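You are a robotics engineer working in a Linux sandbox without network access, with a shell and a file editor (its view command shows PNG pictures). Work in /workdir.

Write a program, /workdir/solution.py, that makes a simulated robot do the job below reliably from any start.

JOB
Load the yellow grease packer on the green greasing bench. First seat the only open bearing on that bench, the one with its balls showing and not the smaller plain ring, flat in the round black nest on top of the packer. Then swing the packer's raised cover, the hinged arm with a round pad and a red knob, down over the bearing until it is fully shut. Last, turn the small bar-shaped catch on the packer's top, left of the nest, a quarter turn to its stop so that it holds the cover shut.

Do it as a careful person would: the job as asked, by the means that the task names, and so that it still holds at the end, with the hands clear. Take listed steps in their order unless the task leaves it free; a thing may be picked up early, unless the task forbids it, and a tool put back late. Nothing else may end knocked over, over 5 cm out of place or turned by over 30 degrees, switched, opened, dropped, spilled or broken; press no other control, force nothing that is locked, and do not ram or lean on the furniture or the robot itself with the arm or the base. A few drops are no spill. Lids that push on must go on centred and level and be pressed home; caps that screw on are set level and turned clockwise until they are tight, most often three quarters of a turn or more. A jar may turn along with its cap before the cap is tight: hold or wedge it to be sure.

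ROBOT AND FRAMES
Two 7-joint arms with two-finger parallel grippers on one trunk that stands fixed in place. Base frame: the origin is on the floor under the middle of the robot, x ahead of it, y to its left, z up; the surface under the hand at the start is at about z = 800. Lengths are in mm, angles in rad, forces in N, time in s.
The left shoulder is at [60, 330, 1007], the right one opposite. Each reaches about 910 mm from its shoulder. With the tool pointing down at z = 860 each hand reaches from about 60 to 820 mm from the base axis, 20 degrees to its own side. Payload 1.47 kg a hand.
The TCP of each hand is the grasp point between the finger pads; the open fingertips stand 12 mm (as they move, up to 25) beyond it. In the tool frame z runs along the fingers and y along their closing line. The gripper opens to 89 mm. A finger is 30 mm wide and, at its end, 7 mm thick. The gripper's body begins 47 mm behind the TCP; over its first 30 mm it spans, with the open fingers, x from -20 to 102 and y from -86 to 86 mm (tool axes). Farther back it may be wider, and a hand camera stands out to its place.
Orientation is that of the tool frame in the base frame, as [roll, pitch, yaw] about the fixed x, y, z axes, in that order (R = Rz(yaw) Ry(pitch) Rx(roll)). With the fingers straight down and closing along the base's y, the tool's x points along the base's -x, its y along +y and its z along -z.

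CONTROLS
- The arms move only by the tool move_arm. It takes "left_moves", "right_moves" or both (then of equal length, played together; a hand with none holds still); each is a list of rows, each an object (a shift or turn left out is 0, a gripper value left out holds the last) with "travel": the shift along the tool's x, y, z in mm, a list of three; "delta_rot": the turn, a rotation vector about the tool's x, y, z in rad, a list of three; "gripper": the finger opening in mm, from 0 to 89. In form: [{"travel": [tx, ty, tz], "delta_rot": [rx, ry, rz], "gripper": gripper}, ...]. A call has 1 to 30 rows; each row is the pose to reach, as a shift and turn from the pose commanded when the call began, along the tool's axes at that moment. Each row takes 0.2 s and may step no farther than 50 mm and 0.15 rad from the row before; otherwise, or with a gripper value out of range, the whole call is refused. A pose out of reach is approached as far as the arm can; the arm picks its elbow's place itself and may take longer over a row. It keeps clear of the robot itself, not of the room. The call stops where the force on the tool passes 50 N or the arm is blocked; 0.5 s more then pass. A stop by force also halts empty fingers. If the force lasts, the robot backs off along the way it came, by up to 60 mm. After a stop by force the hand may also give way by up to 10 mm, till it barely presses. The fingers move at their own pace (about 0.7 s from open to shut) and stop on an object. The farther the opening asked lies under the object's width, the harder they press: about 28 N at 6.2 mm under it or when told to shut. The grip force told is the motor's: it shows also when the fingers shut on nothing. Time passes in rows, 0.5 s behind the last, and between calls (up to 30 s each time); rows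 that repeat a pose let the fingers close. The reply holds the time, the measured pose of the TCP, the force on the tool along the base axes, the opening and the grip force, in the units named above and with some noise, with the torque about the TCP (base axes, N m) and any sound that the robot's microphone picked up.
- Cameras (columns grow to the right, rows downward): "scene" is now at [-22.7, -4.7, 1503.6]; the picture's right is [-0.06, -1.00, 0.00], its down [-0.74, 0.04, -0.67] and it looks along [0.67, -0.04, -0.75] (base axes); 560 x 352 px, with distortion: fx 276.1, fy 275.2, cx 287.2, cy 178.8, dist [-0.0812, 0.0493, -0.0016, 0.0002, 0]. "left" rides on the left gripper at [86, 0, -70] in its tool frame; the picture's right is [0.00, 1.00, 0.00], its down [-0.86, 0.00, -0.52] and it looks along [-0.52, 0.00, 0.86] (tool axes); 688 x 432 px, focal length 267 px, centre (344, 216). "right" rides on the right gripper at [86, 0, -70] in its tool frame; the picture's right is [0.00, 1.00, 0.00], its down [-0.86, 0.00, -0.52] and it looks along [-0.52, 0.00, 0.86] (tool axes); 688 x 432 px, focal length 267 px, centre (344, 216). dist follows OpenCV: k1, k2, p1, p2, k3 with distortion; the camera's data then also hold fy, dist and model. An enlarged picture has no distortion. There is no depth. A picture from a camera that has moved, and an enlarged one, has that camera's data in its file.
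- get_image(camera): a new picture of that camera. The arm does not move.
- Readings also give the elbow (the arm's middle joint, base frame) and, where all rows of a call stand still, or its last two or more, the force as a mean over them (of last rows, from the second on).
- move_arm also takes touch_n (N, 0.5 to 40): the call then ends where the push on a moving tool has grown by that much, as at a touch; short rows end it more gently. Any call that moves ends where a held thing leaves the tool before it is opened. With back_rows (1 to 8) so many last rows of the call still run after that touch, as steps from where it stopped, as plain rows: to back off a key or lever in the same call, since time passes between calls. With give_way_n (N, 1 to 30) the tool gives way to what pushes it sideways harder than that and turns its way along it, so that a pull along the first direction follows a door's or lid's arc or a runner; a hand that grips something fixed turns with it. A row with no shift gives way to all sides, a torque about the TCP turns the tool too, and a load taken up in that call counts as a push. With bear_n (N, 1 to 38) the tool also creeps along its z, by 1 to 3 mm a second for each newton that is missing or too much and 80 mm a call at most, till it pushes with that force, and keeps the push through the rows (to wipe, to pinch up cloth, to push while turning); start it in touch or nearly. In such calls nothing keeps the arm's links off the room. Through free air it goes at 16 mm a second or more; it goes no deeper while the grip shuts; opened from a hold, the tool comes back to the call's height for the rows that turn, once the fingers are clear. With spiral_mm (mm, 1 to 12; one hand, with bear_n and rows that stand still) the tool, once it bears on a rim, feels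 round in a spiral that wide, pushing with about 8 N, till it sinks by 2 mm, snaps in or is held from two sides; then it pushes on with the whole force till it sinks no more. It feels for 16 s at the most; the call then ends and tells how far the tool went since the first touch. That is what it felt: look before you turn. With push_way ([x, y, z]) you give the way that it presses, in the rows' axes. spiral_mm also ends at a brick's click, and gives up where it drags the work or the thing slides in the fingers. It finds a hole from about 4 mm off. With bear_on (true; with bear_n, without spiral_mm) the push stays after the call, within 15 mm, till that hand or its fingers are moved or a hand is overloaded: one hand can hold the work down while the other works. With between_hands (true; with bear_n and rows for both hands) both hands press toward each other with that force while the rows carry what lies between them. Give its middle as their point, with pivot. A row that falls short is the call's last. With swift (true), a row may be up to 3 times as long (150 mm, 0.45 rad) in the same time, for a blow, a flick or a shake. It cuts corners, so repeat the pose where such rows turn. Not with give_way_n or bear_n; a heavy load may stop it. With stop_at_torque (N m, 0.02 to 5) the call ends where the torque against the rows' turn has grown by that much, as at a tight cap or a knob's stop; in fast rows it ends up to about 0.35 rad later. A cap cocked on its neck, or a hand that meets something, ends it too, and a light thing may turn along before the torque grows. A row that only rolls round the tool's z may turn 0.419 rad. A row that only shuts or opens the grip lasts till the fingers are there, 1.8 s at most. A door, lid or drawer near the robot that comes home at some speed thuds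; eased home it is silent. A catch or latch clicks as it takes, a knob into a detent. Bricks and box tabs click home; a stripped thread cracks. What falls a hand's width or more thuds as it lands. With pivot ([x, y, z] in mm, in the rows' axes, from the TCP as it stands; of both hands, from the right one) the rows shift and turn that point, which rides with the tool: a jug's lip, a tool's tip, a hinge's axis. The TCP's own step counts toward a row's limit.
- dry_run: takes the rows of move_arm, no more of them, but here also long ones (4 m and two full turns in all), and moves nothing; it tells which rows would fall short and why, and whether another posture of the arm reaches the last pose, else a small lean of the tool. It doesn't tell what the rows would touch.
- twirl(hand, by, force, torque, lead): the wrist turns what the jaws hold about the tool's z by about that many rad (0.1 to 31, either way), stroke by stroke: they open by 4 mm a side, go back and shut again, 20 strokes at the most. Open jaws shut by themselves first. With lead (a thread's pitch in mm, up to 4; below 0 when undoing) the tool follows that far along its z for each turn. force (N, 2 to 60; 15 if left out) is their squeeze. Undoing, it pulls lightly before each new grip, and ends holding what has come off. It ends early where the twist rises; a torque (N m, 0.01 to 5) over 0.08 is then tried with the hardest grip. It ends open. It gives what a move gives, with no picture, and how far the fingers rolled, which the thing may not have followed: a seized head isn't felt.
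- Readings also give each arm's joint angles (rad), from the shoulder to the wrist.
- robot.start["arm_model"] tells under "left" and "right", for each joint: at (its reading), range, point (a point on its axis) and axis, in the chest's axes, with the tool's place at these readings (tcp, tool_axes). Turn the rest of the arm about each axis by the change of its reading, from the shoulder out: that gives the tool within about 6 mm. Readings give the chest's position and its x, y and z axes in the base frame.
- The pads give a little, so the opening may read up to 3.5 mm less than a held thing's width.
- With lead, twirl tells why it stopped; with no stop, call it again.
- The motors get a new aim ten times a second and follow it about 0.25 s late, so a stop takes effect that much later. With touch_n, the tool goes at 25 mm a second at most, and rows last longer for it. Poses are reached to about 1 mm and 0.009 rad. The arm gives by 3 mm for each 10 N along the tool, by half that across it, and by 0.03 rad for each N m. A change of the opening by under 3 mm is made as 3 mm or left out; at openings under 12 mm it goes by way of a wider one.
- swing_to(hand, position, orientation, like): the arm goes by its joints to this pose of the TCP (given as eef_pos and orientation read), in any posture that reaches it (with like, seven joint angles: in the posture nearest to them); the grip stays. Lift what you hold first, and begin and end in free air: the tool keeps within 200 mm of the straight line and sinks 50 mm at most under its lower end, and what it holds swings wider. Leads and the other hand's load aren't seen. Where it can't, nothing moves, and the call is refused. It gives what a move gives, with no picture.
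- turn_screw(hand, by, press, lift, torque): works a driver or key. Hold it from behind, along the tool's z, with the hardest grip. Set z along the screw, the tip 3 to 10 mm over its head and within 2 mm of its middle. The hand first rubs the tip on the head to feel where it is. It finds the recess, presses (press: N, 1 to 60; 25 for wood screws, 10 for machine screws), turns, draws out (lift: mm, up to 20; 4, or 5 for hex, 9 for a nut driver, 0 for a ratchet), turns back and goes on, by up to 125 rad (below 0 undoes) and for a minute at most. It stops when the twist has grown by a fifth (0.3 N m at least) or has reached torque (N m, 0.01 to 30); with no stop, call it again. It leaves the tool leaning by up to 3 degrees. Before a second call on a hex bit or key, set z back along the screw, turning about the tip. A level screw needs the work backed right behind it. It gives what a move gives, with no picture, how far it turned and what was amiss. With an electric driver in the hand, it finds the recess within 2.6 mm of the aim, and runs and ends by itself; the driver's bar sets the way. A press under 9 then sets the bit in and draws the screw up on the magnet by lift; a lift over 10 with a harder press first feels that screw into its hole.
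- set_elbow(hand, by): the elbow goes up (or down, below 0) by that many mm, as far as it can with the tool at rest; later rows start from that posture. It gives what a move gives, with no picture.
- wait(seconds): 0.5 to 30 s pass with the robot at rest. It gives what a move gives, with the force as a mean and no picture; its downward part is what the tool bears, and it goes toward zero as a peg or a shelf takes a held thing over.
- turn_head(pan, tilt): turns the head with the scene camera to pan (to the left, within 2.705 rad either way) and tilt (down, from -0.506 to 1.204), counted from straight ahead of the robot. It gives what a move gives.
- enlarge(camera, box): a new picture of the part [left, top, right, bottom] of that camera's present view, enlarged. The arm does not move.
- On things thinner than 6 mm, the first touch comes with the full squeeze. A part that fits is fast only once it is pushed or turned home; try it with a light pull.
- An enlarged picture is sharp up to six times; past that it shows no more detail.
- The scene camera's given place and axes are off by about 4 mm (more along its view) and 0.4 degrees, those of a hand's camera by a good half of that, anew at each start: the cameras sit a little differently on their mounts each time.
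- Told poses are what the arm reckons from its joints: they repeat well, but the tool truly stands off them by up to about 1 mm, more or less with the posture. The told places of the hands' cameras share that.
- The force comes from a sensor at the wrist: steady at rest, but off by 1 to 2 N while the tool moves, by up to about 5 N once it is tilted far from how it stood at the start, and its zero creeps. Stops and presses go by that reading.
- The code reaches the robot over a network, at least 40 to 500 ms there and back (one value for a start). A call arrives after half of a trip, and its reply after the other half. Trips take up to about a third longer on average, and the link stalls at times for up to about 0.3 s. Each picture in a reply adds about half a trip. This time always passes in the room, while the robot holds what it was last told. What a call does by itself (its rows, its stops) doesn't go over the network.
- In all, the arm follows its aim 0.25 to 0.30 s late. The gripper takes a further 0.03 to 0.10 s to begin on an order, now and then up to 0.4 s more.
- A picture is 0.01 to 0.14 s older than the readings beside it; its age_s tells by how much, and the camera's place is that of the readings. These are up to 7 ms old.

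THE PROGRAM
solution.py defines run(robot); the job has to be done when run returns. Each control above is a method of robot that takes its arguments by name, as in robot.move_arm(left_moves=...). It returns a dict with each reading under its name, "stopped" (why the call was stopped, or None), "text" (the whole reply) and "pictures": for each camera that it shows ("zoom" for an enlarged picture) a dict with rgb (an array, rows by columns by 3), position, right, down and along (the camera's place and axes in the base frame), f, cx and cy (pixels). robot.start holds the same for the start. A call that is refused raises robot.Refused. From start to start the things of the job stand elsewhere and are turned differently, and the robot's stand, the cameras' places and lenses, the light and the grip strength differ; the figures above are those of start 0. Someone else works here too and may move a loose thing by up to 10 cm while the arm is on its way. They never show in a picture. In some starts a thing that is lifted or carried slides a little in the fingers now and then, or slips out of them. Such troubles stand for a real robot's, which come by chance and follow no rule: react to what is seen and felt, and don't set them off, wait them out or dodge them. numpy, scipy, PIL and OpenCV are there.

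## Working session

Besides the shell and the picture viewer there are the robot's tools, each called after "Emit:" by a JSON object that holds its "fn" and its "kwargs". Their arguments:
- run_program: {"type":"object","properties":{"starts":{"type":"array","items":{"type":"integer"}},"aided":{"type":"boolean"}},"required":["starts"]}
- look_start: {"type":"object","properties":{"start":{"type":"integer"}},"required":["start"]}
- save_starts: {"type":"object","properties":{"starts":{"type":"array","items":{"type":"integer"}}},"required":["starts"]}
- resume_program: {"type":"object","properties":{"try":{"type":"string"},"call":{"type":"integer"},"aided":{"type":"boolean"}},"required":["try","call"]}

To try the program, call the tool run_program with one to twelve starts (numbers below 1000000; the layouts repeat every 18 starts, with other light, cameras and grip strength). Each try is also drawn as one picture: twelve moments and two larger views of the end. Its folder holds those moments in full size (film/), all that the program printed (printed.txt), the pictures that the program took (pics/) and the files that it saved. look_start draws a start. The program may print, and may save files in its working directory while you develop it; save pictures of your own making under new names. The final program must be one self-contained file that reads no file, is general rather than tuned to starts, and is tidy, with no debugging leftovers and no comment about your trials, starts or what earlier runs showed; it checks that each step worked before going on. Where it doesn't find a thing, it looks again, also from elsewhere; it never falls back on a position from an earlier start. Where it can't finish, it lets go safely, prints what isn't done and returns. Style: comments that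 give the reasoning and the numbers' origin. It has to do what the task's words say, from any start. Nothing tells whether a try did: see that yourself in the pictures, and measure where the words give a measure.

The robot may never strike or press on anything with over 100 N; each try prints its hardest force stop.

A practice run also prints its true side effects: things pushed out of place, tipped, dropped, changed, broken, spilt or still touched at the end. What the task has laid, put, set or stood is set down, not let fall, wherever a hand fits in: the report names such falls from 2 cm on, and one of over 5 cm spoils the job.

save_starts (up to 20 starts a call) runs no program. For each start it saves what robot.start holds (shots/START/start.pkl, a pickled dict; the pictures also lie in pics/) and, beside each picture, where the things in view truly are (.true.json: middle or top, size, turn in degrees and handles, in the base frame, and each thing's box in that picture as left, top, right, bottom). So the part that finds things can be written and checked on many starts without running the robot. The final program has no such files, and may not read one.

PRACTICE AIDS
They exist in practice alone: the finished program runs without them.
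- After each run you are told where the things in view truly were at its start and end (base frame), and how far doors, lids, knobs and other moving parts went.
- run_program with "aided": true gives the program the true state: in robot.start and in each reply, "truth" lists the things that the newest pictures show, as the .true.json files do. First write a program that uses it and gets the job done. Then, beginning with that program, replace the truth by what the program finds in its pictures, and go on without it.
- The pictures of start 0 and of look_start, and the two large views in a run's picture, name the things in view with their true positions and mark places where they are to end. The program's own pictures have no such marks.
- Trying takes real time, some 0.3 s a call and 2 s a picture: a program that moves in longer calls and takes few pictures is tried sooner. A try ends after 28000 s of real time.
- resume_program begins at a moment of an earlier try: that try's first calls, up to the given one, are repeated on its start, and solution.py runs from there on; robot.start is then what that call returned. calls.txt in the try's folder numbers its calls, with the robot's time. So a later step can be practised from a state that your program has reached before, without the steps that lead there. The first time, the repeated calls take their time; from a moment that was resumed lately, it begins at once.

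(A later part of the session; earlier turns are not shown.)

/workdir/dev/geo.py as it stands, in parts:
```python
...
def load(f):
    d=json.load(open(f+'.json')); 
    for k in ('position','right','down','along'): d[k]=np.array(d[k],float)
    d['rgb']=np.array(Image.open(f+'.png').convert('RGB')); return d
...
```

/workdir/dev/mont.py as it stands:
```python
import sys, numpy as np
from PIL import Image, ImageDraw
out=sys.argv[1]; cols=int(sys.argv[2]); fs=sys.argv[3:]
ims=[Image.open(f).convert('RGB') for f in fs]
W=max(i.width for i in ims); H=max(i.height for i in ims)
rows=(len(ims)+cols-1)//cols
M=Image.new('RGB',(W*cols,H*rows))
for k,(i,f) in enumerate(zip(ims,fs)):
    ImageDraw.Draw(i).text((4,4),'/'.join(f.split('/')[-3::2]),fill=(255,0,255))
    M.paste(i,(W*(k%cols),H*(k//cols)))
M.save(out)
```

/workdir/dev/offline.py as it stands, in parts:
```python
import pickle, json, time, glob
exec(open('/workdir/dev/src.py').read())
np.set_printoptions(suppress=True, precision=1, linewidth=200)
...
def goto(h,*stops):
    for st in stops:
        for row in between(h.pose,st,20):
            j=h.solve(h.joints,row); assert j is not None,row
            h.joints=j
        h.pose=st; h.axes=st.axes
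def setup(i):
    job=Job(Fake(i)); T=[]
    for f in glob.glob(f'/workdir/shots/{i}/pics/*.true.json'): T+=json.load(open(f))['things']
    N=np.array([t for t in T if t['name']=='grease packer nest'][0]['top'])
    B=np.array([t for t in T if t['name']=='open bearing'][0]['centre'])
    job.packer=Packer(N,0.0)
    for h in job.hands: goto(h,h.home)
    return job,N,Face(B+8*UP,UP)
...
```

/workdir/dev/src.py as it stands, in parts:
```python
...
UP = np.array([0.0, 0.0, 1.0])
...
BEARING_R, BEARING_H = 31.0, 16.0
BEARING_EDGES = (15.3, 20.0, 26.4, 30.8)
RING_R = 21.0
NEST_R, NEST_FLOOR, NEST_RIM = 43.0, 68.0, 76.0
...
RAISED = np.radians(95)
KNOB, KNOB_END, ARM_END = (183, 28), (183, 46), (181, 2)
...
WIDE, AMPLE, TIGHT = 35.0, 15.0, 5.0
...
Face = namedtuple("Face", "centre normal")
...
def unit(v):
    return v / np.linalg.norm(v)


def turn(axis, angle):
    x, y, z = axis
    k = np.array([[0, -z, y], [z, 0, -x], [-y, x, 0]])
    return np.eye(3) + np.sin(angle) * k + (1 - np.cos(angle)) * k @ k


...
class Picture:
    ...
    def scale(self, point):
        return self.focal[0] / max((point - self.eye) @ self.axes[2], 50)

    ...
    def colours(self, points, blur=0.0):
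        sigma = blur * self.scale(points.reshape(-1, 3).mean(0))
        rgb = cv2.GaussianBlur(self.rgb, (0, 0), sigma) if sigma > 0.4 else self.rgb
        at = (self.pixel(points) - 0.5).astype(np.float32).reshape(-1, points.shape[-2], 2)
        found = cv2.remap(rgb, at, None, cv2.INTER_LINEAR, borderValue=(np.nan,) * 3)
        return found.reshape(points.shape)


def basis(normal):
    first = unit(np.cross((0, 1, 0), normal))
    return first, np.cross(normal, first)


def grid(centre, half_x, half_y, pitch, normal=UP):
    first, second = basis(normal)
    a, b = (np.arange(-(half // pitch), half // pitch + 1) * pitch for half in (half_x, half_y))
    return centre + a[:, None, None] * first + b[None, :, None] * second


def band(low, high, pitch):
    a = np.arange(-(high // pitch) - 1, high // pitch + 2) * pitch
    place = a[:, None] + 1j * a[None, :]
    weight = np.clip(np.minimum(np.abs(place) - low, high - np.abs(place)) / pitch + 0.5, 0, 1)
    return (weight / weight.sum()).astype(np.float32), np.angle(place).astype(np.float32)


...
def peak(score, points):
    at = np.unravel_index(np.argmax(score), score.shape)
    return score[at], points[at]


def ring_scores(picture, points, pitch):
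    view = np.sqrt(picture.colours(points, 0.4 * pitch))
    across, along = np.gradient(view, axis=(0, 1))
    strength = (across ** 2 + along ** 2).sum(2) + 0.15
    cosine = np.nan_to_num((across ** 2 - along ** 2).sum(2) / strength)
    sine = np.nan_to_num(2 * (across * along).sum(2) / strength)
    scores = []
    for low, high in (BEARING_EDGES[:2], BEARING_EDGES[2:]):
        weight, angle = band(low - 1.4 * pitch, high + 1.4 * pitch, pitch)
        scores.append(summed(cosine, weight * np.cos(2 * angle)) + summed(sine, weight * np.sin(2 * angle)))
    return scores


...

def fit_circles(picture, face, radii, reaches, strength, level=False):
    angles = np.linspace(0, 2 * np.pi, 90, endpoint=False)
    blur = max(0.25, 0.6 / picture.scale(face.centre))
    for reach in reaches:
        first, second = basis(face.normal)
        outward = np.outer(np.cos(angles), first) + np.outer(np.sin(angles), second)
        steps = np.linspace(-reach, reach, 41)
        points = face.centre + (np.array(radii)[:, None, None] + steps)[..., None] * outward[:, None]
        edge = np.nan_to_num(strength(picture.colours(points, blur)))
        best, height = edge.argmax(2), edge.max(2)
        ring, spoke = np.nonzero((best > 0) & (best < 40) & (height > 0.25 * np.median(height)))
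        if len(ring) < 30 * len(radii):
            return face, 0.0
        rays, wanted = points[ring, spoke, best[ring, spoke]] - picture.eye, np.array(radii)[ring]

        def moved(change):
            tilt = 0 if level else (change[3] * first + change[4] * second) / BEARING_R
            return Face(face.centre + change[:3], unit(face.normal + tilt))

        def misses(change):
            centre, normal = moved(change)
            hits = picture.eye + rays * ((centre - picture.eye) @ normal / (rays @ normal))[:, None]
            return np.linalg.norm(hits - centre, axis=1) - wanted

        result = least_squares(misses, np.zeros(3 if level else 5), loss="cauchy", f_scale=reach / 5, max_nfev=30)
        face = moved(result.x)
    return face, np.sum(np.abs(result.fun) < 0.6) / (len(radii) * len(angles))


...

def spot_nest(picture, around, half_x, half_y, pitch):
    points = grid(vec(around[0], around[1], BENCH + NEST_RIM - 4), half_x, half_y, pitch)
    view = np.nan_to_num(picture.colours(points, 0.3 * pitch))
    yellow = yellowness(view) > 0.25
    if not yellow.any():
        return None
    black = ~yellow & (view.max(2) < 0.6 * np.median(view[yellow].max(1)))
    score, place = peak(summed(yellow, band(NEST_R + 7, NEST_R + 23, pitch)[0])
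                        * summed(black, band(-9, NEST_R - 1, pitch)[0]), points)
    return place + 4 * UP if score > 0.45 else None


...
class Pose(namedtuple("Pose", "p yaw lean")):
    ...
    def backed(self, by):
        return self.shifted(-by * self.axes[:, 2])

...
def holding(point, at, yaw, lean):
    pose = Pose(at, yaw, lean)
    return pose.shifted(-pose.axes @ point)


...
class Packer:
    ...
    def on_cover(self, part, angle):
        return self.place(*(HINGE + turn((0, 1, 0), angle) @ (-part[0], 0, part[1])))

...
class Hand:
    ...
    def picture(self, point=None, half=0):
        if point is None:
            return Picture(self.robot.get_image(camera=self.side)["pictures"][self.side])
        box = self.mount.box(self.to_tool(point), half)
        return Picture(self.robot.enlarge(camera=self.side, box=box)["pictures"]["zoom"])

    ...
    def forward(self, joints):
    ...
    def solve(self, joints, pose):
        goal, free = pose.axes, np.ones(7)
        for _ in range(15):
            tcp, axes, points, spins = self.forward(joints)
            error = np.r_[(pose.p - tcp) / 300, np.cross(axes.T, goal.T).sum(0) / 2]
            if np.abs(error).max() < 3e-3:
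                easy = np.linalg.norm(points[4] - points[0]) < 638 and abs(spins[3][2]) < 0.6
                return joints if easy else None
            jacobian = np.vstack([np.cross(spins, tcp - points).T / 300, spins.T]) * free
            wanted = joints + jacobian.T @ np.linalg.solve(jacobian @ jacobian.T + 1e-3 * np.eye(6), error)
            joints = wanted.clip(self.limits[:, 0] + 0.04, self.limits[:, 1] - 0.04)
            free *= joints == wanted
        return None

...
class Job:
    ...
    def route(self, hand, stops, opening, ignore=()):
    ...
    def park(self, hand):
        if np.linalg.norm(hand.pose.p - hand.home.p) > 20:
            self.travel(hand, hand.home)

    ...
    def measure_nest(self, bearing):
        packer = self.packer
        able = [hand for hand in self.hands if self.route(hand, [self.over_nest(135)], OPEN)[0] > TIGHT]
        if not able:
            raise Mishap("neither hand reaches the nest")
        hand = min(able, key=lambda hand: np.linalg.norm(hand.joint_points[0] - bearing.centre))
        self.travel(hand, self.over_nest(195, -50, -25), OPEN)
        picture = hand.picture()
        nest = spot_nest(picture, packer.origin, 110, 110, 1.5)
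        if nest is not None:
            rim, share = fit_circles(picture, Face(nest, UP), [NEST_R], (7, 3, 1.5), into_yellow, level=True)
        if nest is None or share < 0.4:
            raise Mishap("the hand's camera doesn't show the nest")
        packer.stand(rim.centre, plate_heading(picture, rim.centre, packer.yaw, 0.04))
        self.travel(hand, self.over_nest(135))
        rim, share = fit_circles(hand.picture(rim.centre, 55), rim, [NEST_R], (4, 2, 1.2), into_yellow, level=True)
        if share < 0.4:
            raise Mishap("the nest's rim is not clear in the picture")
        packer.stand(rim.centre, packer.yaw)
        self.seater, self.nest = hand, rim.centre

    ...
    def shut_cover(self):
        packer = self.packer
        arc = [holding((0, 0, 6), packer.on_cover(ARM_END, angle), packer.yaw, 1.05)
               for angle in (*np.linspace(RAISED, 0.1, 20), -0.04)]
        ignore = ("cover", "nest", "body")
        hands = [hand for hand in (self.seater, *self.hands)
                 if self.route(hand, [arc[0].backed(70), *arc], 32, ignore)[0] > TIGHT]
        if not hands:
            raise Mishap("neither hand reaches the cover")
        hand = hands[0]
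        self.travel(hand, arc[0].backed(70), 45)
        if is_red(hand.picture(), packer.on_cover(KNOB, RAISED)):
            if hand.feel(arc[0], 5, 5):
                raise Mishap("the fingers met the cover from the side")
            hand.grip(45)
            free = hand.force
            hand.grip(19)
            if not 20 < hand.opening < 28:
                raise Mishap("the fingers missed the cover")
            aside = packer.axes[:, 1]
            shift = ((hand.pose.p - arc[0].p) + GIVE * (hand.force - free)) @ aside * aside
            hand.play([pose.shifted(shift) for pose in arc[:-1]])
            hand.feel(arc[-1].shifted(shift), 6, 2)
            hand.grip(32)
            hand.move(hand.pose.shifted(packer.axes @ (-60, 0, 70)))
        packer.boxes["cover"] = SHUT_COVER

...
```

```bash
cd /workdir && cat > /tmp/t2.py <<'EOF'
exec(open('/workdir/dev/offline.py').read())
for i in (2,4,3,10,16,15):
  job,N,B=setup(i); packer=job.packer
  arc = [holding((0, 0, 6), packer.on_cover(ARM_END, angle), packer.yaw, 1.05) for angle in (*np.linspace(RAISED, 0.1, 20), -0.04)]
  for h in job.hands:
    r,w=job.route(h,[arc[0].backed(70)],45); goto(h,*w,arc[0].backed(70)); o=[]
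    for k,p in enumerate(arc):
        try: goto(h,p)
        except AssertionError: o.append('fail'); break
        if k in (0,14,20): o.append((h.joints[[2,4,5,6]].round(2).tolist(),round(float(h.forward(h.joints)[3][3][2]),2)))
    print(i,N[:2],h.side,len(w),o)
EOF
python3 /tmp/t2.py
```

```text
2 [615. -25.] left 2 [([0.18, -1.23, 0.58, -1.74], -0.09), ([0.2, -1.58, 0.66, -1.15], -0.03), ([0.2, -1.81, 0.74, -0.84], -0.06)]
2 [615. -25.] right 0 [([-0.28, -1.03, 0.36, -1.81], -0.11), ([-0.29, -1.64, 0.54, -1.12], -0.02), ([-0.27, -1.89, 0.59, -0.74], -0.06)]
4 [665. -25.] left 0 [([0.02, -1.02, 0.54, -1.93], -0.02), ([-0.07, -1.54, 0.56, -1.21], 0.02), ([-0.08, -1.79, 0.6, -0.87], 0.03)]
4 [665. -25.] right 0 [([-0.5, -0.58, 0.28, -2.14], -0.28), ([-1.12, -1.43, 0.21, -1.18], -0.33), ([-1.06, -1.86, 0.17, -0.56], -0.48)]
3 [615. -75.] left 2 [([0.18, -1.2, 0.67, -1.77], -0.11), ([0.18, -1.51, 0.74, -1.19], -0.05), ([0.17, -1.71, 0.78, -0.91], -0.07)]
3 [615. -75.] right 0 [([-0.22, -1.12, 0.29, -1.79], -0.08), ([-0.2, -1.75, 0.48, -1.08], 0.0), ([-0.17, -2.04, 0.57, -0.67], -0.02)]
10 [565. -25.] left 2 [([1.07, -1.67, 0.92, -1.59], -0.49), ([1.27, -1.63, 0.86, -1.12], -0.17), ([1.13, -1.89, 1.08, -0.88], -0.38)]
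10 [565. -25.] right 2 [([0.82, -1.52, 0.67, -1.58], 0.27), ([0.92, -1.58, 0.56, -1.09], -0.07), ([0.97, -1.89, 0.84, -0.78], 0.15)]
16 [565.  25.] left 2 [([-0.15, -1.23, 0.42, -1.65], 0.04), ([-0.05, -1.61, 0.63, -1.09], -0.0), ([-0.02, -1.85, 0.7, -0.74], 0.0)]
16 [565.  25.] right 2 [([0.88, -1.57, 0.82, -1.59], 0.37), ([1.0, -1.58, 0.78, -1.12], 0.09), ([0.96, -1.85, 0.99, -0.85], 0.27)]
15 [665.  25.] left 0 [([-0.52, -0.56, 0.28, -2.15], 0.29), ([-1.19, -1.38, 0.17, -1.2], 0.38), ([-1.14, -1.86, 0.11, -0.51], 0.55)]
15 [665.  25.] right 0 [([-0.21, -0.82, 0.46, -2.0], -0.13), ([-0.41, -1.47, 0.48, -1.22], -0.12), ([-0.42, -1.73, 0.49, -0.84], -0.17)]
```

```bash
cd /workdir && python3 - <<'EOF'
s=open('dev/src.py').read()
def rep(a,b,n=1):
    global s
    assert s.count(a)==n,(a,s.count(a))
    s=s.replace(a,b)
rep("""                easy = np.linalg.norm(points[4] - points[0]) < 638 and abs(spins[3][2]) < 0.6
""","""                easy = np.linalg.norm(points[4] - points[0]) < 638 and abs(spins[3][2]) < 0.6 and joints[5] > 0.25
""")
rep("""        hands = [hand for hand in (self.seater, *self.hands)
                 if self.route(hand, [arc[0].backed(70), *arc], 32, ignore)[0] > TIGHT]
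""","""        self.park(self.seater)
        hands = [hand for hand in (self.right, self.left)
                 if self.route(hand, [arc[0].backed(70), *arc], 32, ignore)[0] > TIGHT]
""")
open('dev/src.py','w').write(s)
EOF
cat dev/src.py dev/wrap.py > solution.py
```

```text
(no output)
```

Emit:
{"fn": "run_program", "kwargs": {"starts": [0], "aided": true}}

```text
start 0: the program ran to its end; ended at 37 s after 23 calls; force stops 0; side effects: dry bearing is still touched; picture: runs/011_start0/film.png
truly, at the start (base frame, mm): open bearing middle [270.0, -2.0, 808.0], turned 67.0 degrees; grease packer nest top [615.0, -25.0, 868.0], turned -90.0 degrees; grease packer clamp middle [741.0, -25.0, 1009.0], turned to 95.0 degrees (shut 0.0, open 95.0); grease packer catch middle [571.0, 28.0, 922.0], turned to 90.0 degrees (shut 0.0, open 90.0); shrink freezer power switch middle [510.0, 240.0, 1000.0], turned to 90.0 degrees (shut 0.0, open 90.0); inner ring middle [370.0, 0.0, 808.0], turned 78.0 degrees; inner ring middle [270.0, -2.0, 808.0], turned to -0.0 degrees (shut 0.0, open 360.0); shrink freezer door middle [528.0, 460.0, 990.0], turned to 0.0 degrees (shut 0.0, open 115.0); grease pump lever middle [640.0, -200.0, 1024.0], turned to -0.0 degrees (shut 0.0, open 50.0)
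truly, at the end (base frame, mm): open bearing middle [613.0, -24.0, 896.0], turned 60.0 degrees; grease packer nest top [615.0, -25.0, 868.0], turned -90.0 degrees; grease packer clamp middle [741.0, -25.0, 1009.0], turned to 95.0 degrees (shut 0.0, open 95.0); grease packer catch middle [571.0, 28.0, 922.0], turned to 90.0 degrees (shut 0.0, open 90.0); inner ring middle [613.0, -24.0, 896.0], turned to 1.0 degrees (shut 0.0, open 360.0); grease cartridge middle [751.0, -150.0, 895.0], turned -90.0 degrees; grease pump lever middle [640.0, -200.0, 1024.0], turned to -0.0 degrees (shut 0.0, open 50.0); inner ring middle [370.0, 0.0, 808.0], turned 78.0 degrees; shrink freezer power switch middle [510.0, 240.0, 1000.0], turned to 90.0 degrees (shut 0.0, open 90.0); ball dispenser plunger middle [629.0, -400.0, 918.0], slid to -0.0 (shut 0.0, open 23.0); steel ball middle [670.0, -400.0, 931.0], turned 90.0 degrees; steel ball middle [670.0, -400.0, 945.0], turned 90.0 degrees; steel ball middle [670.0, -400.0, 959.0], turned 90.0 degrees; steel ball middle [670.0, -400.0, 972.0], turned 90.0 degrees; steel ball middle [670.0, -400.0, 986.0], turned 90.0 degrees; steel ball cup middle [688.0, -392.0, 834.0], turned 90.0 degrees
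truly, parts that move: grease packer clamp turns from 0 (shut) to 95 (open) degrees: 95 at the start, 95 to 95 on the way, 95 at the end; grease packer catch turns from 0 (shut) to 90 (open) degrees: 90 at the start, 90 to 90 on the way, 90 at the end; shrink freezer power switch turns from 0 (shut) to 90 (open) degrees: 90 at the start, 90 to 90 on the way, 90 at the end; inner ring turns from 0 (shut) to 360 (open) degrees: -0 at the start, -0 to -0 on the way, -0 at the end; shrink freezer door turns from 0 (shut) to 115 (open) degrees: 0 at the start, 0 to 0 on the way, 0 at the end; grease pump lever turns from 0 (shut) to 50 (open) degrees: -0 at the start, -0 to -0 on the way, -0 at the end; ball dispenser plunger slides from 0 (shut) to 23 (open) mm: -0 at the start, -0 to -0 on the way, -0 at the end; inner ring turns from 0 (shut) to 360 (open) degrees: -0 at the start, -0 to -0 on the way, -0 at the end
> find_packer #None t0
   #1 t2.7 l n10 [ 270.1  420.3 1179.6] [0.0, -2.24] F [ 0.3 -0.6 -0.1] w 88.8 j3,7 -0.38 -2.149   
   #2 t5.2 r n9 [ 269.6 -419.8 1179.4] [-0.0, 2.24] F [-0.1 -0.2  0. ] w 88.8 j3,7 -0.407 -2.103   
N find_packer [606. -21. 876.] yaw -0.19 [] err [-9.  4.  0.]
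> search #4 t6
V #7 bearing [272.9   0.5 803. ] n [-0.005, 0.003] [0.92] d759 err [  2.9   2.4 -13. ] tilt 0
R ring [-240.1   22. ]
> measure_nest #7 t8
   #8 t13.7 l n17 [555.7 -46.2 996.3] [0.0, 2.92] F [ 0.1  0.1 -0.2] w 75.8 j3,7 -0.209 -2.775   
   #10 t16.5 l n5 [613.8 -24.7 934. ] [-0.0, 2.93] F [0.  0.  0.1] w 75.8 j3,7 -0.236 -2.862   
N measure_nest [612.5 -24.  874.9] yaw 0.50 [0.99, 1.0] err [-2.5  1.  -1.1]
> advance #11 t16
P seat left yaw -0.14 lean 0.00 [-339.5   27.4   29. ] cpu 0.2
   #12 t20.8 l n16 [272.8   0.5 918.2] [0.0, 3.0] F [ 0.3  0.3 -0.1] w 75.8 j3,7 -0.082 -2.267   
V #13 bearing [267.8  -1.3 814.5] n [-0.03, 0.004] [0.68] d192 err [-1.9  0.7 -1.5] tilt 0
R ring [-245.5   27.8]
   #14 t23.1 l n2 [268.5  -1.2 858. ] [-0.0, 3.0] F [0.  0.1 0.3] w 75.8 j3,7 -0.075 -2.274   
V #15 bearing [268.3  -1.2 814.8] n [0.002, -0.0] [0.89] d143 err [-1.7  0.9 -1.2] tilt 0
   #16 t25.2 l n6 [268.2  -0.8 828.3] [-0.0, 3.0] F [-0.2  0.2  0.1] w 75.8 j3,7 -0.07 -2.274 {'touch_n': 5}  
> pick_up #16 t25
   #17 t26.7 l n3 [268.1  -0.8 828.6] [0.0, 3.0] F [-0.3 -0.3  0.7] w 59.9 j3,7 -0.068 -2.262   
   #18 t27.8 l n2 [268.2  -0.1 860.7] [0.0, 3.0] F [ 0.2  0.  -2.2] w 59.6 j3,7 -0.063 -2.265   
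> seat #18 t28
   #19 t32.3 l n18 [487.5 -59.5 859.3] [-0.0, 2.94] F [ 0.1  0.  -1.8] w 58.8 j3,7 -0.229 -2.693   
   #20 t33.8 l n3 [487.9 -60.4 923.6] [0.01, 2.92] F [-0.1 -0.2 -1.6] w 58.8 j3,7 -0.222 -2.677   
   #21 t36.1 l n8 [611.5 -23.9 922. ] [0.0, 2.93] F [-0.2  0.1 -2. ] w 58.8 j3,7 -0.26 -2.869   
V #22 bearing NONE around [611.8 -24.  908.2] [0.51, 0.48, 0.47, 0.5] truth [613. -24. 896.] 1
! seat: the bearing is not to be seen in the fingers
! advance: the bearing is not to be seen in the fingers
> recover #22 t36
> set_down #22 t36
V #23 bearing NONE around [611.8 -24.  908.2] [0.53, 0.48, 0.45, 0.49] truth [613. -24. 896.] 1
! set_down: the bearing is not to be seen in the fingers
! recover: the bearing is not to be seen in the fingers
Not done: seating the bearing, shutting the cover, checking the cover, turning the catch (the bearing is not to be seen in the fingers).
END t 36.1
```

```bash
cd /workdir && ls runs/011_start0/pics | tr '\n' ' '; python3 dev/mont.py /tmp/m1.png 2 runs/011_start0/pics/0{08,10,11,13,15,22}_*.png 2>&1 | tail -1; python3 dev/mont.py /tmp/m1.png 2 $(ls runs/011_start0/pics/*.png | tail -7 | head -6)
```

```text
000_left.json 000_left.png 000_right.json 000_right.png 000_scene.json 000_scene.png 005_scene.json 005_scene.png 007_scene.json 007_scene.png 008_zoom.json 008_zoom.png 011_left.json 011_left.png 013_zoom.json 013_zoom.png 016_left.json 016_left.png 018_zoom.json 018_zoom.png 027_zoom.json 027_zoom.png 028_zoom.json 028_zoom.png FileNotFoundError: [Errno 2] No such file or directory: 'runs/011_start0/pics/010_*.png'
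```

View /tmp/m1.png

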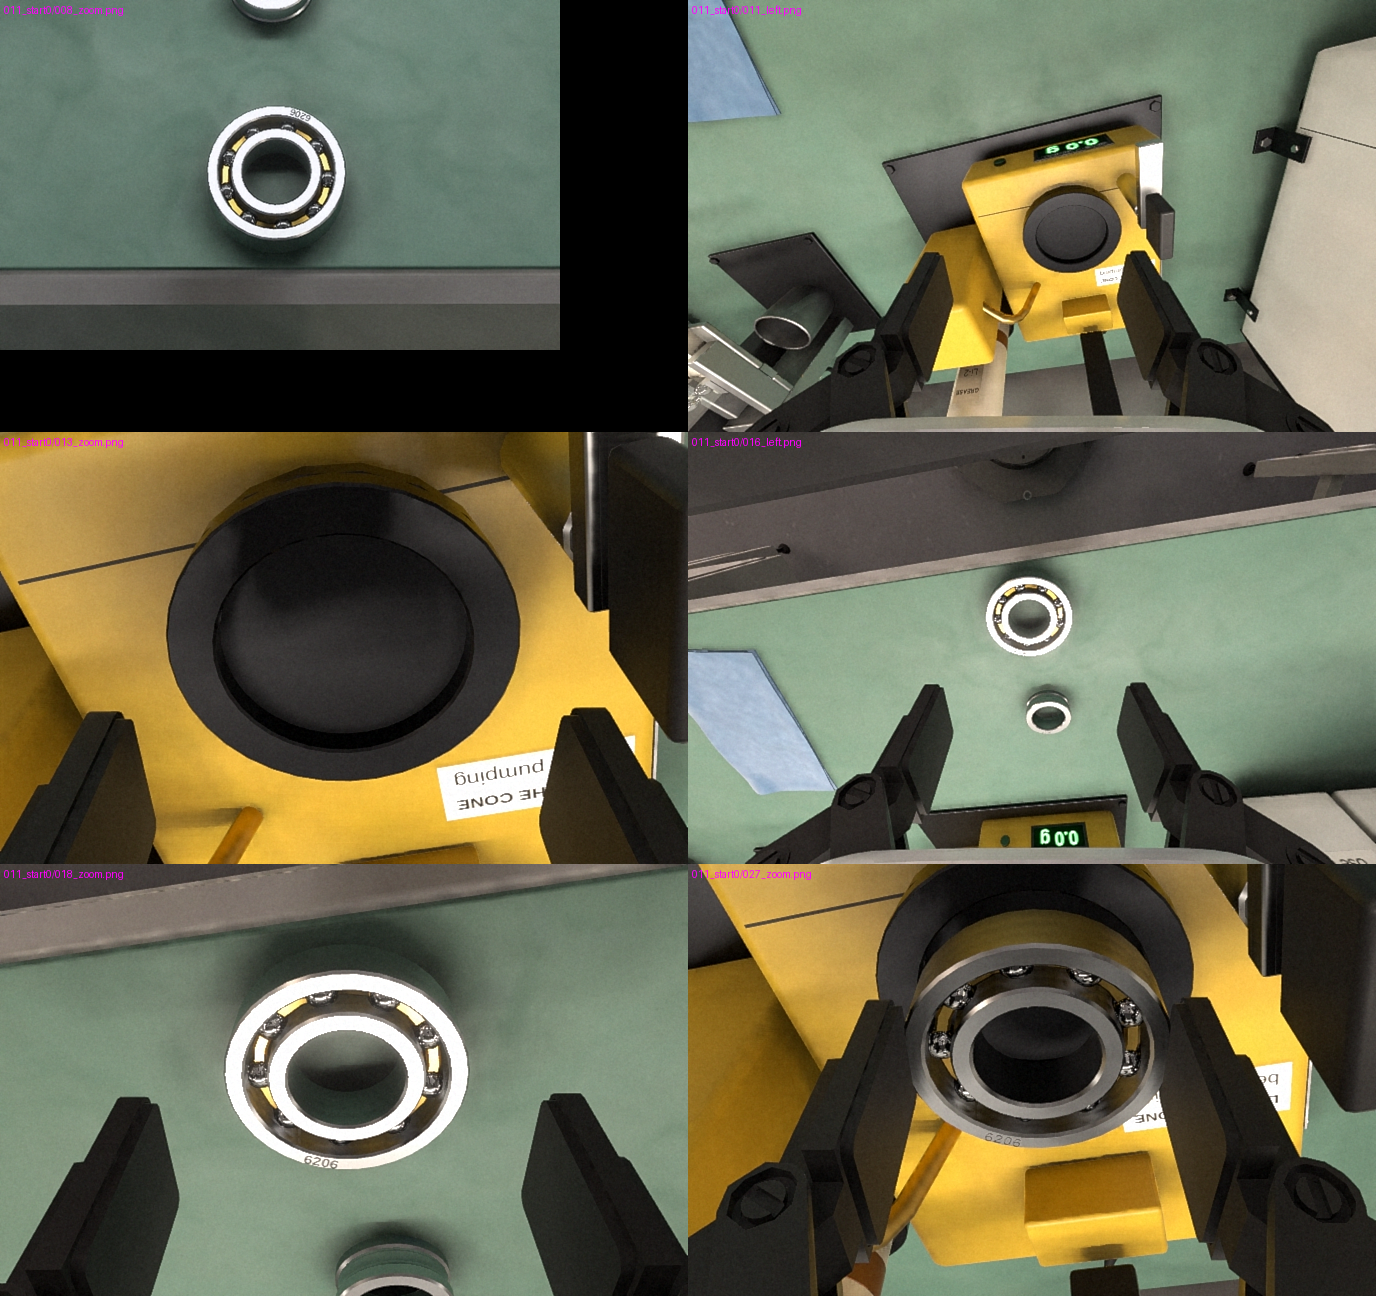

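```bash
cd /workdir && cat > /tmp/t3.py <<'EOF'
import sys; sys.path.insert(0,'/workdir/dev'); import geo
exec(open('/workdir/dev/src.py').read())
from PIL import Image, ImageDraw
np.set_printoptions(suppress=True,precision=2)
rows=[]
for f,c in (('runs/011_start0/pics/018_zoom',(268.3,-1.2,814.8)),('runs/011_start0/pics/027_zoom',(611.8,-24,903)),('runs/008_start8/pics/016_zoom',(378,-22,817))):
    p=Picture(geo.load(f)); face=Face(np.array(c,float),UP)
    face,q=fit_circles(p,face,BEARING_EDGES,(2.2,2.2,1.5,1.0),any_edge,level=True); print(face,q)
    a=np.linspace(0,2*np.pi,1300); r=np.linspace(34,12,330)
    pts=face.centre+r[:,None,None]*np.stack([np.cos(a),np.sin(a),0*a],-1)[None]
    im=Image.fromarray((np.sqrt(np.nan_to_num(p.colours(pts))/255)*255).astype(np.uint8)); d=ImageDraw.Draw(im)
    for k in range(13,34):
        y=(34-k)*15; d.text((0,y-5),str(k),fill=(255,0,0))
        for x in range(20,1300,160): d.line((x,y,x+6,y),fill=(255,0,0))
    rows.append(np.array(im))
Image.fromarray(np.vstack(rows)).save('/tmp/m2.png')
Image.open('runs/011_start0/pics/027_zoom.png').crop((200,30,500,300)).resize((1200,1080),Image.BICUBIC).save('/tmp/m3.png')
EOF
python3 /tmp/t3.py
```

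```text
Face(centre=array([268.33,  -1.18, 814.76]), normal=array([0., 0., 1.])) 0.8888888888888888
Face(centre=array([611.11, -23.21, 903.17]), normal=array([0., 0., 1.])) 0.5555555555555556
Face(centre=array([377.11, -22.05, 818.47]), normal=array([0., 0., 1.])) 0.7
```

View /tmp/m2.png

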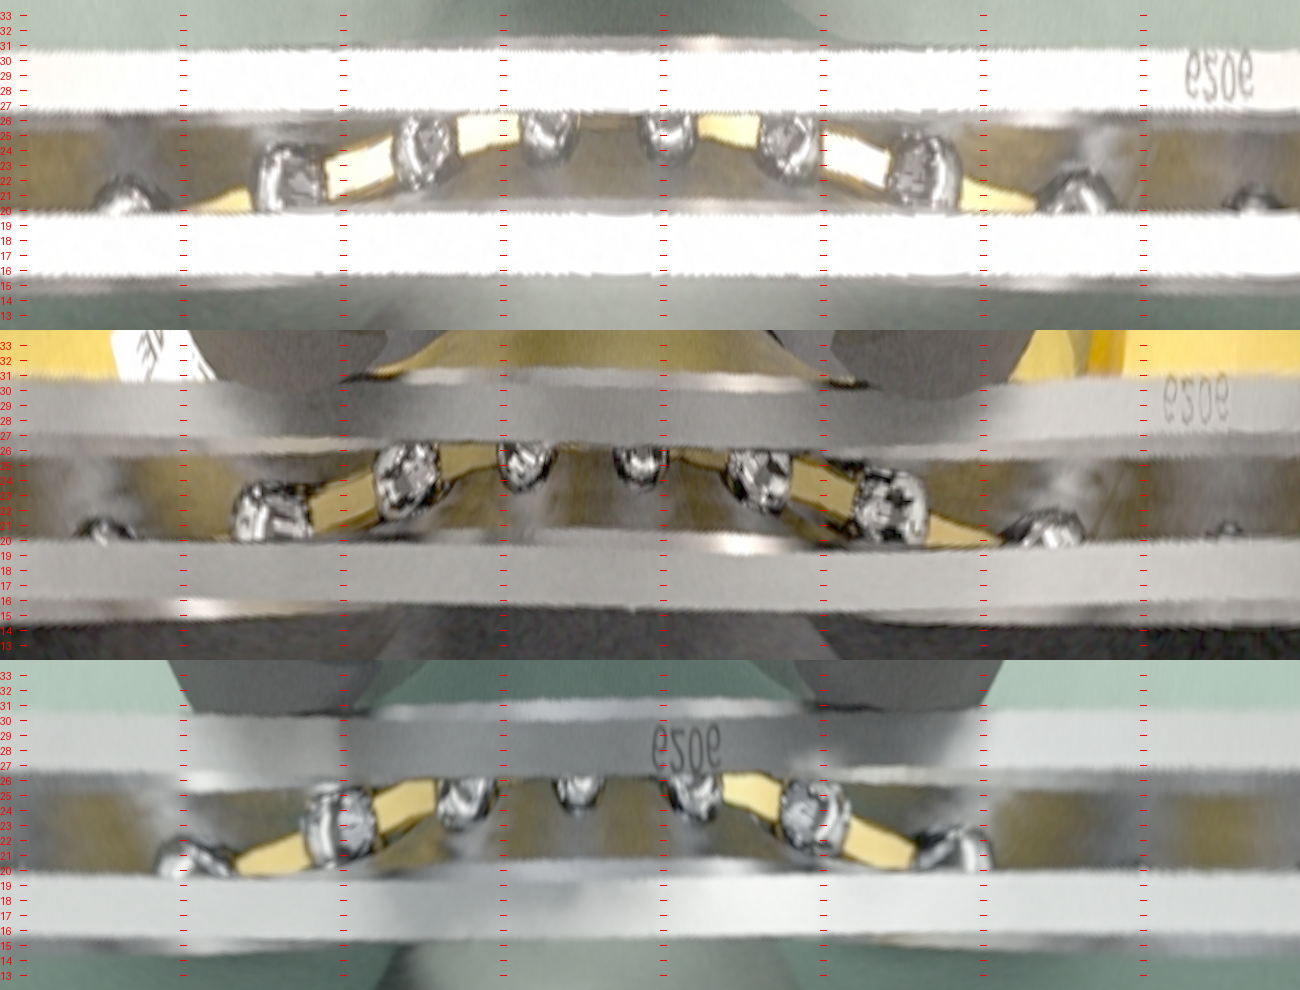

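View /tmp/m3.png

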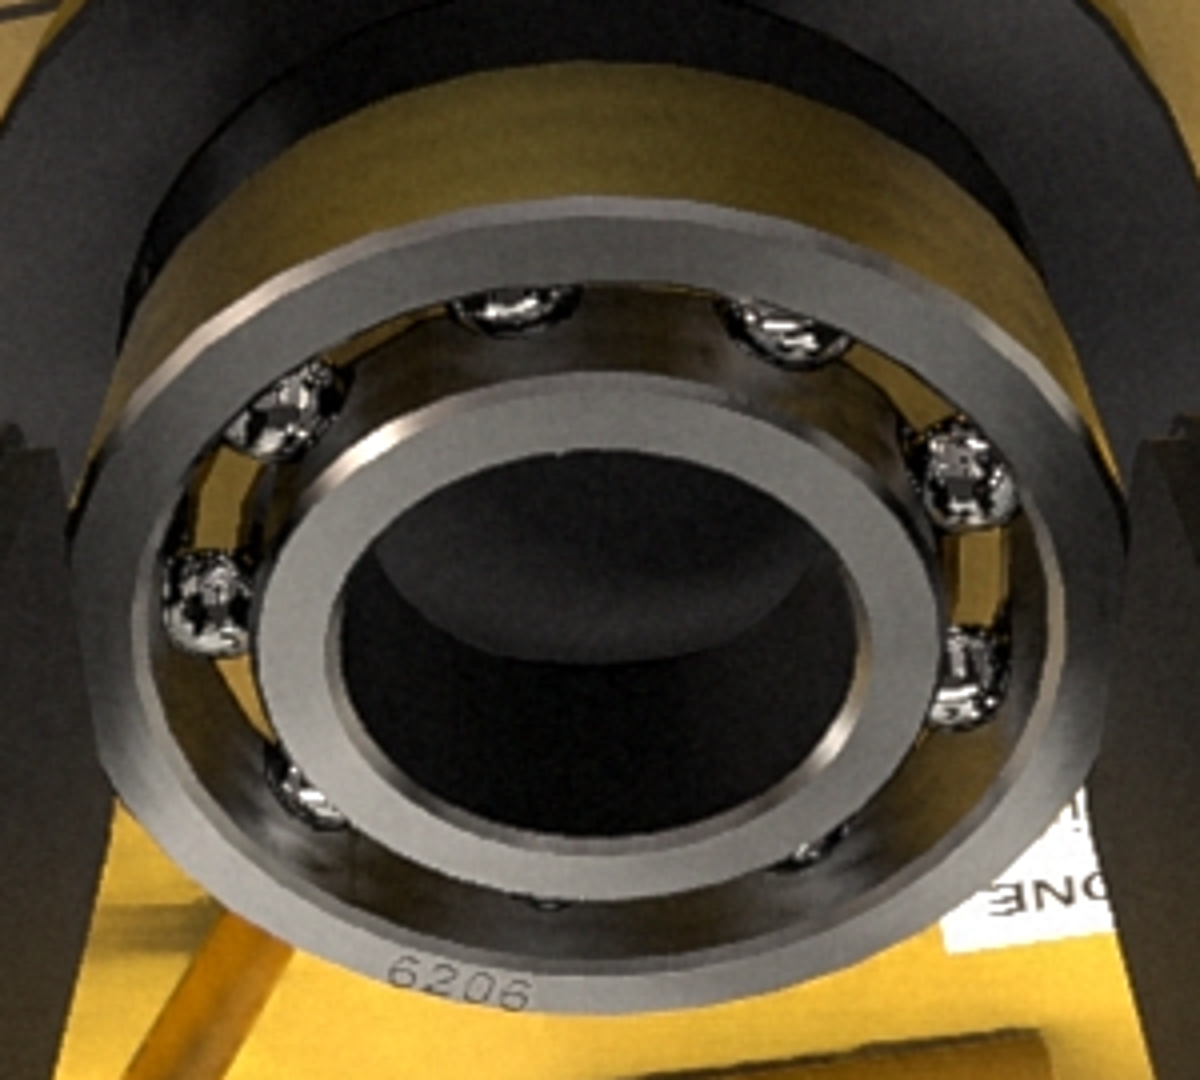

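```bash
cd /workdir && python3 - <<'EOF'
s=open('dev/src.py').read()
def rep(a,b,n=1):
    global s
    assert s.count(a)==n,(a,s.count(a))
    s=s.replace(a,b)
rep("BEARING_EDGES = (15.3, 20.0, 26.4, 30.8)","BEARING_EDGES = ((15.6, -0.6), (19.8, 0.6), (26.6, -0.6), (30.4, 0.6))")
rep("""    for low, high in (BEARING_EDGES[:2], BEARING_EDGES[2:]):
        weight, angle = band(low - 1.4 * pitch, high + 1.4 * pitch, pitch)""","""    for (low, _), (high, _) in (BEARING_EDGES[:2], BEARING_EDGES[2:]):
        weight, angle = band(low - 1.5 * pitch, high + 1.5 * pitch, pitch)""")
a=s.index("def fit_circles("); b=s.index("def spot_nest(")
s=s[:a]+'''def fit_circles(picture, face, edges, reaches, strength, level=False):
    angles = np.linspace(0, 2 * np.pi, 90, endpoint=False)
    radii, chamfers = np.array(edges, float).T[..., None]
    blur = max(0.25, 0.6 / picture.scale(face.centre))
    for reach in reaches:
        first, second = basis(face.normal)
        outward = np.outer(np.cos(angles), first) + np.outer(np.sin(angles), second)
        sight = picture.eye - face.centre - radii[..., None] * outward
        facing = np.sign(chamfers) * (sight * outward).sum(2) / np.maximum(sight @ face.normal, 1)
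        spread = chamfers * np.clip(1 + facing, 0, 3) / 2
        steps = np.linspace(-reach, reach, 41)
        points = face.centre + ((radii + spread)[..., None] + steps)[..., None] * outward[:, None]
        edge = np.nan_to_num(strength(picture.colours(points, blur)))
        best, height = edge.argmax(2), edge.max(2)
        found = np.nonzero((best > 0) & (best < 40) & (height > 0.25 * np.median(height)))
        if len(found[0]) < best.size / 3:
            return face, 0.0
        rays = points[(*found, best[found])] - picture.eye
        wanted, doubt = (radii + spread)[found], 0.25 + np.abs(spread[found])

        def moved(change):
            tilt = 0 if level else (change[3] * first + change[4] * second) / BEARING_R
            return Face(face.centre + change[:3], unit(face.normal + tilt))

        def misses(change):
            centre, normal = moved(change)
            hits = picture.eye + rays * ((centre - picture.eye) @ normal / (rays @ normal))[:, None]
            return (np.linalg.norm(hits - centre, axis=1) - wanted) / doubt

        result = least_squares(misses, np.zeros(3 if level else 5), loss="cauchy", f_scale=0.8 * reach, max_nfev=30)
        face = moved(result.x)
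    return face, np.sum(np.abs(result.fun) < 1.6) / best.size


def find_bearing(picture, around, reach):
    pitch = 1.2

    def spot(centre, normal, half):
        points = grid(centre, half + BEARING_R + 4, half + BEARING_R + 4, pitch, normal)
        score, place = peak(np.minimum(*ring_scores(picture, points, pitch)), points)
        return score, Face(place, normal)

    def fit(start):
        face, share = fit_circles(picture, start, BEARING_EDGES, (2.2, 2.2, 1.6, 1.6), any_edge)
        return share * (spot(*face, 0)[0] > 0.25), face

    _, start = spot(*around, reach)
    share, face = fit(start)
    if share < 0.7:
        normals = [turn(turn(UP, way)[0], tilt) @ around.normal
                   for tilt in (0.2, 0.4) for way in np.arange(8) * np.pi / 4]
        spots = sorted((spot(start.centre, normal, 20) for normal in normals), key=lambda spot: -spot[0])
        share, face = max([(share, face), *(fit(start) for _, start in spots[:3])], key=lambda fit: fit[0])
    return face if share > 0.55 else None


'''+s[b:]
rep("[NEST_R]","[(NEST_R, 0)]",2)
open('dev/src.py','w').write(s)
EOF
cat > /tmp/t4.py <<'EOF'
import sys; sys.path.insert(0,'/workdir/dev'); import geo
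exec(open('/workdir/dev/src.py').read())
np.set_printoptions(suppress=True,precision=3)
for f,c in (('011_start0/pics/008_zoom',(270,-2,816)),('011_start0/pics/016_left',(270,-2,816)),('011_start0/pics/018_zoom',(270,-2,816)),('011_start0/pics/027_zoom',(613,-24,904)),('011_start0/pics/028_zoom',(613,-24,904)),('008_start8/pics/010_right',(378,-21,816)),('008_start8/pics/013_zoom',(378,-21,816)),('008_start8/pics/016_zoom',(378,-21,816)),('011_start0/pics/013_zoom',(615,-25,880)),('011_start0/pics/016_left',(370,0,816)),('011_start0/pics/011_left',(615,-25,880))):
    p=Picture(geo.load('runs/'+f)); c=np.array(c,float)
    pts=grid(c,55,55,1.2); sc,pl=peak(np.minimum(*ring_scores(p,pts,1.2)),pts)
    face,q=fit_circles(p,Face(pl,UP),BEARING_EDGES,(2.2,2.2,1.6,1.6),any_edge)
    pts=grid(face.centre,35,35,1.2,face.normal); s2,_=peak(np.minimum(*ring_scores(p,pts,1.2)),pts)
    print(f,f'{sc:.2f} {s2:.2f} share {q:.2f}',face.centre-c,face.normal[:2])
EOF
python3 /tmp/t4.py
```

```text
011_start0/pics/008_zoom 0.80 0.83 share 0.97 [  1.954   2.441 -10.786] [-0.008  0.005]
011_start0/pics/016_left 0.73 0.73 share 0.88 [-2.023  0.649 -1.215] [-0.022  0.012]
011_start0/pics/018_zoom 0.80 0.81 share 0.93 [-2.025  0.896 -0.698] [-0.     0.003]
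011_start0/pics/027_zoom 0.60 0.60 share 0.87 [-0.72   0.811 -1.945] [-0.022  0.015]
011_start0/pics/028_zoom 0.60 0.60 share 0.86 [-0.761  0.611 -1.771] [-0.022  0.015]
008_start8/pics/010_right 0.79 0.80 share 0.85 [-0.087 -0.892  1.934] [-0.025  0.004]
008_start8/pics/013_zoom 0.64 0.67 share 0.87 [-0.126 -1.065  1.796] [-0.014  0.004]
008_start8/pics/016_zoom 0.60 0.64 share 0.87 [-0.157 -1.424  1.777] [-0.013  0.006]
011_start0/pics/013_zoom 0.31 0.34 share 0.51 [-8.826  1.665 13.391] [ 0.154 -0.016]
011_start0/pics/016_left 0.34 0.36 share 0.31 [  3.312   1.208 -14.593] [ 0.009 -0.012]
011_start0/pics/011_left 0.26 0.32 share 0.48 [-10.863   1.185  20.578] [ 0.125 -0.006]
```

```bash
cd /workdir && python3 - <<'EOF'
s=open('dev/src.py').read()
def rep(a,b,n=1):
    global s
    assert s.count(a)==n,(a,s.count(a))
    s=s.replace(a,b)
a=s.index("def find_bearing("); b=s.index("def spot_nest(")
s=s[:a]+'''def find_bearing(picture, around, reach):
    def spot(centre, normal, half):
        points = grid(centre, half + BEARING_R + 4, half + BEARING_R + 4, 1.2, normal)
        score, place = peak(np.minimum(*ring_scores(picture, points, 1.2)), points)
        return score, Face(place, normal)

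    def fit(start):
        return fit_circles(picture, start, BEARING_EDGES, (2.2, 2.2, 1.6, 1.6), any_edge)

    _, start = spot(*around, reach)
    fits = [fit(start)]
    if fits[0][1] < 0.78:
        normals = [turn(turn(UP, way)[0], tilt) @ around.normal
                   for tilt in (0.2, 0.4) for way in np.arange(8) * np.pi / 4]
        spots = sorted((spot(start.centre, normal, 20) for normal in normals), key=lambda spot: -spot[0])
        fits += [fit(start) for _, start in spots[:3]]
    face, share = max(fits, key=lambda fit: fit[1])
    return face if share > 0.64 else None


'''+s[b:]
open('dev/src.py','w').write(s)
EOF
cat dev/src.py dev/wrap.py > solution.py
```

```text
(no output)
```

Emit:
{"fn": "run_program", "kwargs": {"starts": [0], "aided": true}}

```text
start 0: the program ran to its end; ended at 74 s after 41 calls; force stops 0; side effects: none; picture: runs/012_start0/film.png
truly, at the start (base frame, mm): open bearing middle [270.0, -2.0, 808.0], turned 67.0 degrees; grease packer nest top [615.0, -25.0, 868.0], turned -90.0 degrees; grease packer clamp middle [741.0, -25.0, 1009.0], turned to 95.0 degrees (shut 0.0, open 95.0); grease packer catch middle [571.0, 28.0, 922.0], turned to 90.0 degrees (shut 0.0, open 90.0); shrink freezer power switch middle [510.0, 240.0, 1000.0], turned to 90.0 degrees (shut 0.0, open 90.0); inner ring middle [370.0, 0.0, 808.0], turned 78.0 degrees; inner ring middle [270.0, -2.0, 808.0], turned to -0.0 degrees (shut 0.0, open 360.0); shrink freezer door middle [528.0, 460.0, 990.0], turned to 0.0 degrees (shut 0.0, open 115.0); grease pump lever middle [640.0, -200.0, 1024.0], turned to -0.0 degrees (shut 0.0, open 50.0)
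truly, at the end (base frame, mm): open bearing middle [615.0, -26.0, 876.0], turned 60.0 degrees; grease packer nest top [615.0, -25.0, 868.0], turned -90.0 degrees; grease packer clamp middle [741.0, -25.0, 1009.0], turned to 95.0 degrees (shut 0.0, open 95.0); grease packer catch middle [571.0, 28.0, 922.0], turned to 90.0 degrees (shut 0.0, open 90.0); inner ring middle [615.0, -26.0, 876.0], turned to -0.1 degrees (shut 0.0, open 360.0); grease pump lever middle [640.0, -200.0, 1024.0], turned to -0.0 degrees (shut 0.0, open 50.0); shrink freezer power switch middle [510.0, 240.0, 1000.0], turned to 90.0 degrees (shut 0.0, open 90.0); inner ring middle [370.0, 0.0, 808.0], turned 78.0 degrees; grease cartridge middle [751.0, -150.0, 895.0], turned -90.0 degrees; grease rag middle [360.0, -298.0, 801.0], its own corners [[270.0, -232.0, 801.0], [271.0, -233.0, 803.0], [466.0, -272.0, 802.0], [466.0, -269.0, 801.0]], 53% lying open; steel ball middle [670.0, -400.0, 1014.0], turned 90.0 degrees; steel ball middle [670.0, -400.0, 1000.0], turned 90.0 degrees; steel ball middle [670.0, -400.0, 1028.0], turned 90.0 degrees; ball dispenser plunger middle [629.0, -400.0, 918.0], slid to -0.0 (shut 0.0, open 23.0); steel ball middle [670.0, -400.0, 986.0], turned 90.0 degrees; steel ball middle [670.0, -400.0, 972.0], turned 90.0 degrees
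truly, parts that move: grease packer clamp turns from 0 (shut) to 95 (open) degrees: 95 at the start, 95 to 95 on the way, 95 at the end; grease packer catch turns from 0 (shut) to 90 (open) degrees: 90 at the start, 90 to 90 on the way, 90 at the end; shrink freezer power switch turns from 0 (shut) to 90 (open) degrees: 90 at the start, 90 to 90 on the way, 90 at the end; inner ring turns from 0 (shut) to 360 (open) degrees: -0 at the start, -0 to -0 on the way, -0 at the end; shrink freezer door turns from 0 (shut) to 115 (open) degrees: 0 at the start, 0 to 0 on the way, 0 at the end; grease pump lever turns from 0 (shut) to 50 (open) degrees: -0 at the start, -0 to -0 on the way, -0 at the end; ball dispenser plunger slides from 0 (shut) to 23 (open) mm: -0 at the start, -0 to -0 on the way, -0 at the end; ball dispenser reset button slides from 0 (shut) to 4 (open) mm: -0 at the start, -0 to -0 on the way, -0 at the end
3   
   #20 t32.0 l n3 [487.3 -59.4 923.2] [-0.0, 2.93] F [-0.1  0.3 -1.5] w 59.9 j3,7 -0.204 -2.679   
   #21 t34.4 l n8 [612.  -24.9 921.5] [-0.0, 2.94] F [-0.1  0.1 -1.8] w 59.9 j3,7 -0.227 -2.855   
V #22 bearing [614.1 -23.9 907.1] n [-0.011, 0.002] [0.87] d123 err [ 0.2  1.1 -1.9] tilt 0
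> tilt_in #22 t34
   #23 t35.8 l n2 [608.5 -23.7 913.1] [0.14, 2.93] F [-0.2 -0.3 -2.3] w 59.9 j3,7 -0.251 -2.833   
   #24 t36.8 l n1 [608.6 -25.3 912.2] [0.14, 2.94] F [-0.2  0.2 -2. ] w 59.9 j3,7 -0.251 -2.82   
   #25 t38.3 l n4 [608.7 -25.3 907. ] [0.14, 2.93] F [-0.2  0.  -1.8] w 59.9 j3,7 -0.246 -2.831 {'touch_n': 2.5}  
   #26 t40.5 l n10 [606.6 -25.1 906.4] [0.14, 2.92] F [-0.4 -0.2 -2. ] w 59.2 j3,7 -0.244 -2.829 {'touch_n': 2.5} stopped in row 8 (left hand): the force on the tool changed by as much as was asked; the commanded pose now lies on the row's line 
   #27 t42.8 l n8 [611.1 -25.6 903.4] [-0.02, 2.94] F [-0.3 -0.1 -2. ] w 59.2 j3,7 -0.208 -2.85 {'touch_n': 5}  
   #28 t44.9 l n6 [611.1 -25.3 898.2] [-0.02, 2.94] F [-0.2  0.5 -1.6] w 59.2 j3,7 -0.202 -2.848 {'touch_n': 6} stopped in row 6 (left hand): the force on the tool changed by as much as was asked; the commanded pose now lies on the row's line 
V #29 bearing [613.4 -24.7 883.7] n [-0.037, 0.021] [0.88] d123 err [-0.3  1.2 -1.3] tilt 2
   #30 t46.6 l n3 [611.1 -25.3 898.1] [-0.02, 2.93] F [-0.1  0.4 -0.1] w 75.5 j3,7 -0.201 -2.854   
   #31 t47.7 l n2 [613.  -24.7 934.2] [0.0, 2.93] F [-0.3  0.   0.1] w 75.5 j3,7 -0.197 -2.843   
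V #32 bearing [612.8 -25.  883.8] n [-0.013, 0.006] [0.91] d149 err [-2.1  1.  -0.2] tilt 0
> shut_cover #32 t48
   #33 t54.5 l n24 [ 283.9  332.2 1135.2] [0.0, -2.45] F [-0.4  0.  -0.3] w 75.5 j3,7 -0.304 -2.084   
   #34 t56.1 l n5 [ 270.1  420.7 1180.4] [0.0, -2.24] F [0.2 0.2 0. ] w 75.5 j3,7 -0.401 -2.101   
   #35 t61.2 r n17 [ 677.3  -23.5 1117.9] [1.05, -3.12] F [ 0.1  0.6 -0.1] w 45.1 j3,7 -0.195 -1.784   
> check_cover #36 t61
   #37 t67.9 r n24 [ 269.5 -419.7 1175.1] [0.0, 2.24] F [ 0.1  0.2 -0.2] w 45.1 j3,7 -0.466 -1.909   
   #38 t68.7 r n1 [ 270.4 -419.7 1179.9] [0.0, 2.24] F [ 0.1  0.  -0.1] w 45.1 j3,7 -0.466 -1.913   
   #39 t72.8 l n16 [ 540.1  -26.9 1011.7] [-0.0, -3.14] F [ 0.3  0.1 -0.2] w 0.0 j3,7 -0.321 -2.581   
   #41 t73.9 l n1 [ 542.7  -24.4 1013.7] [-0.0, -3.14] F [-0.1  0.1  0.6] w 0.0 j3,7 -0.321 -2.585   
! check_cover: the cover is not fully shut
Not done: checking the cover, turning the catch (the cover is not fully shut).
END t 73.9
```

```bash
cd /workdir && python3 dev/mont.py /tmp/m1.png 2 $(ls runs/012_start0/pics/*.png | tail -4)
```

```text
(no output)
```

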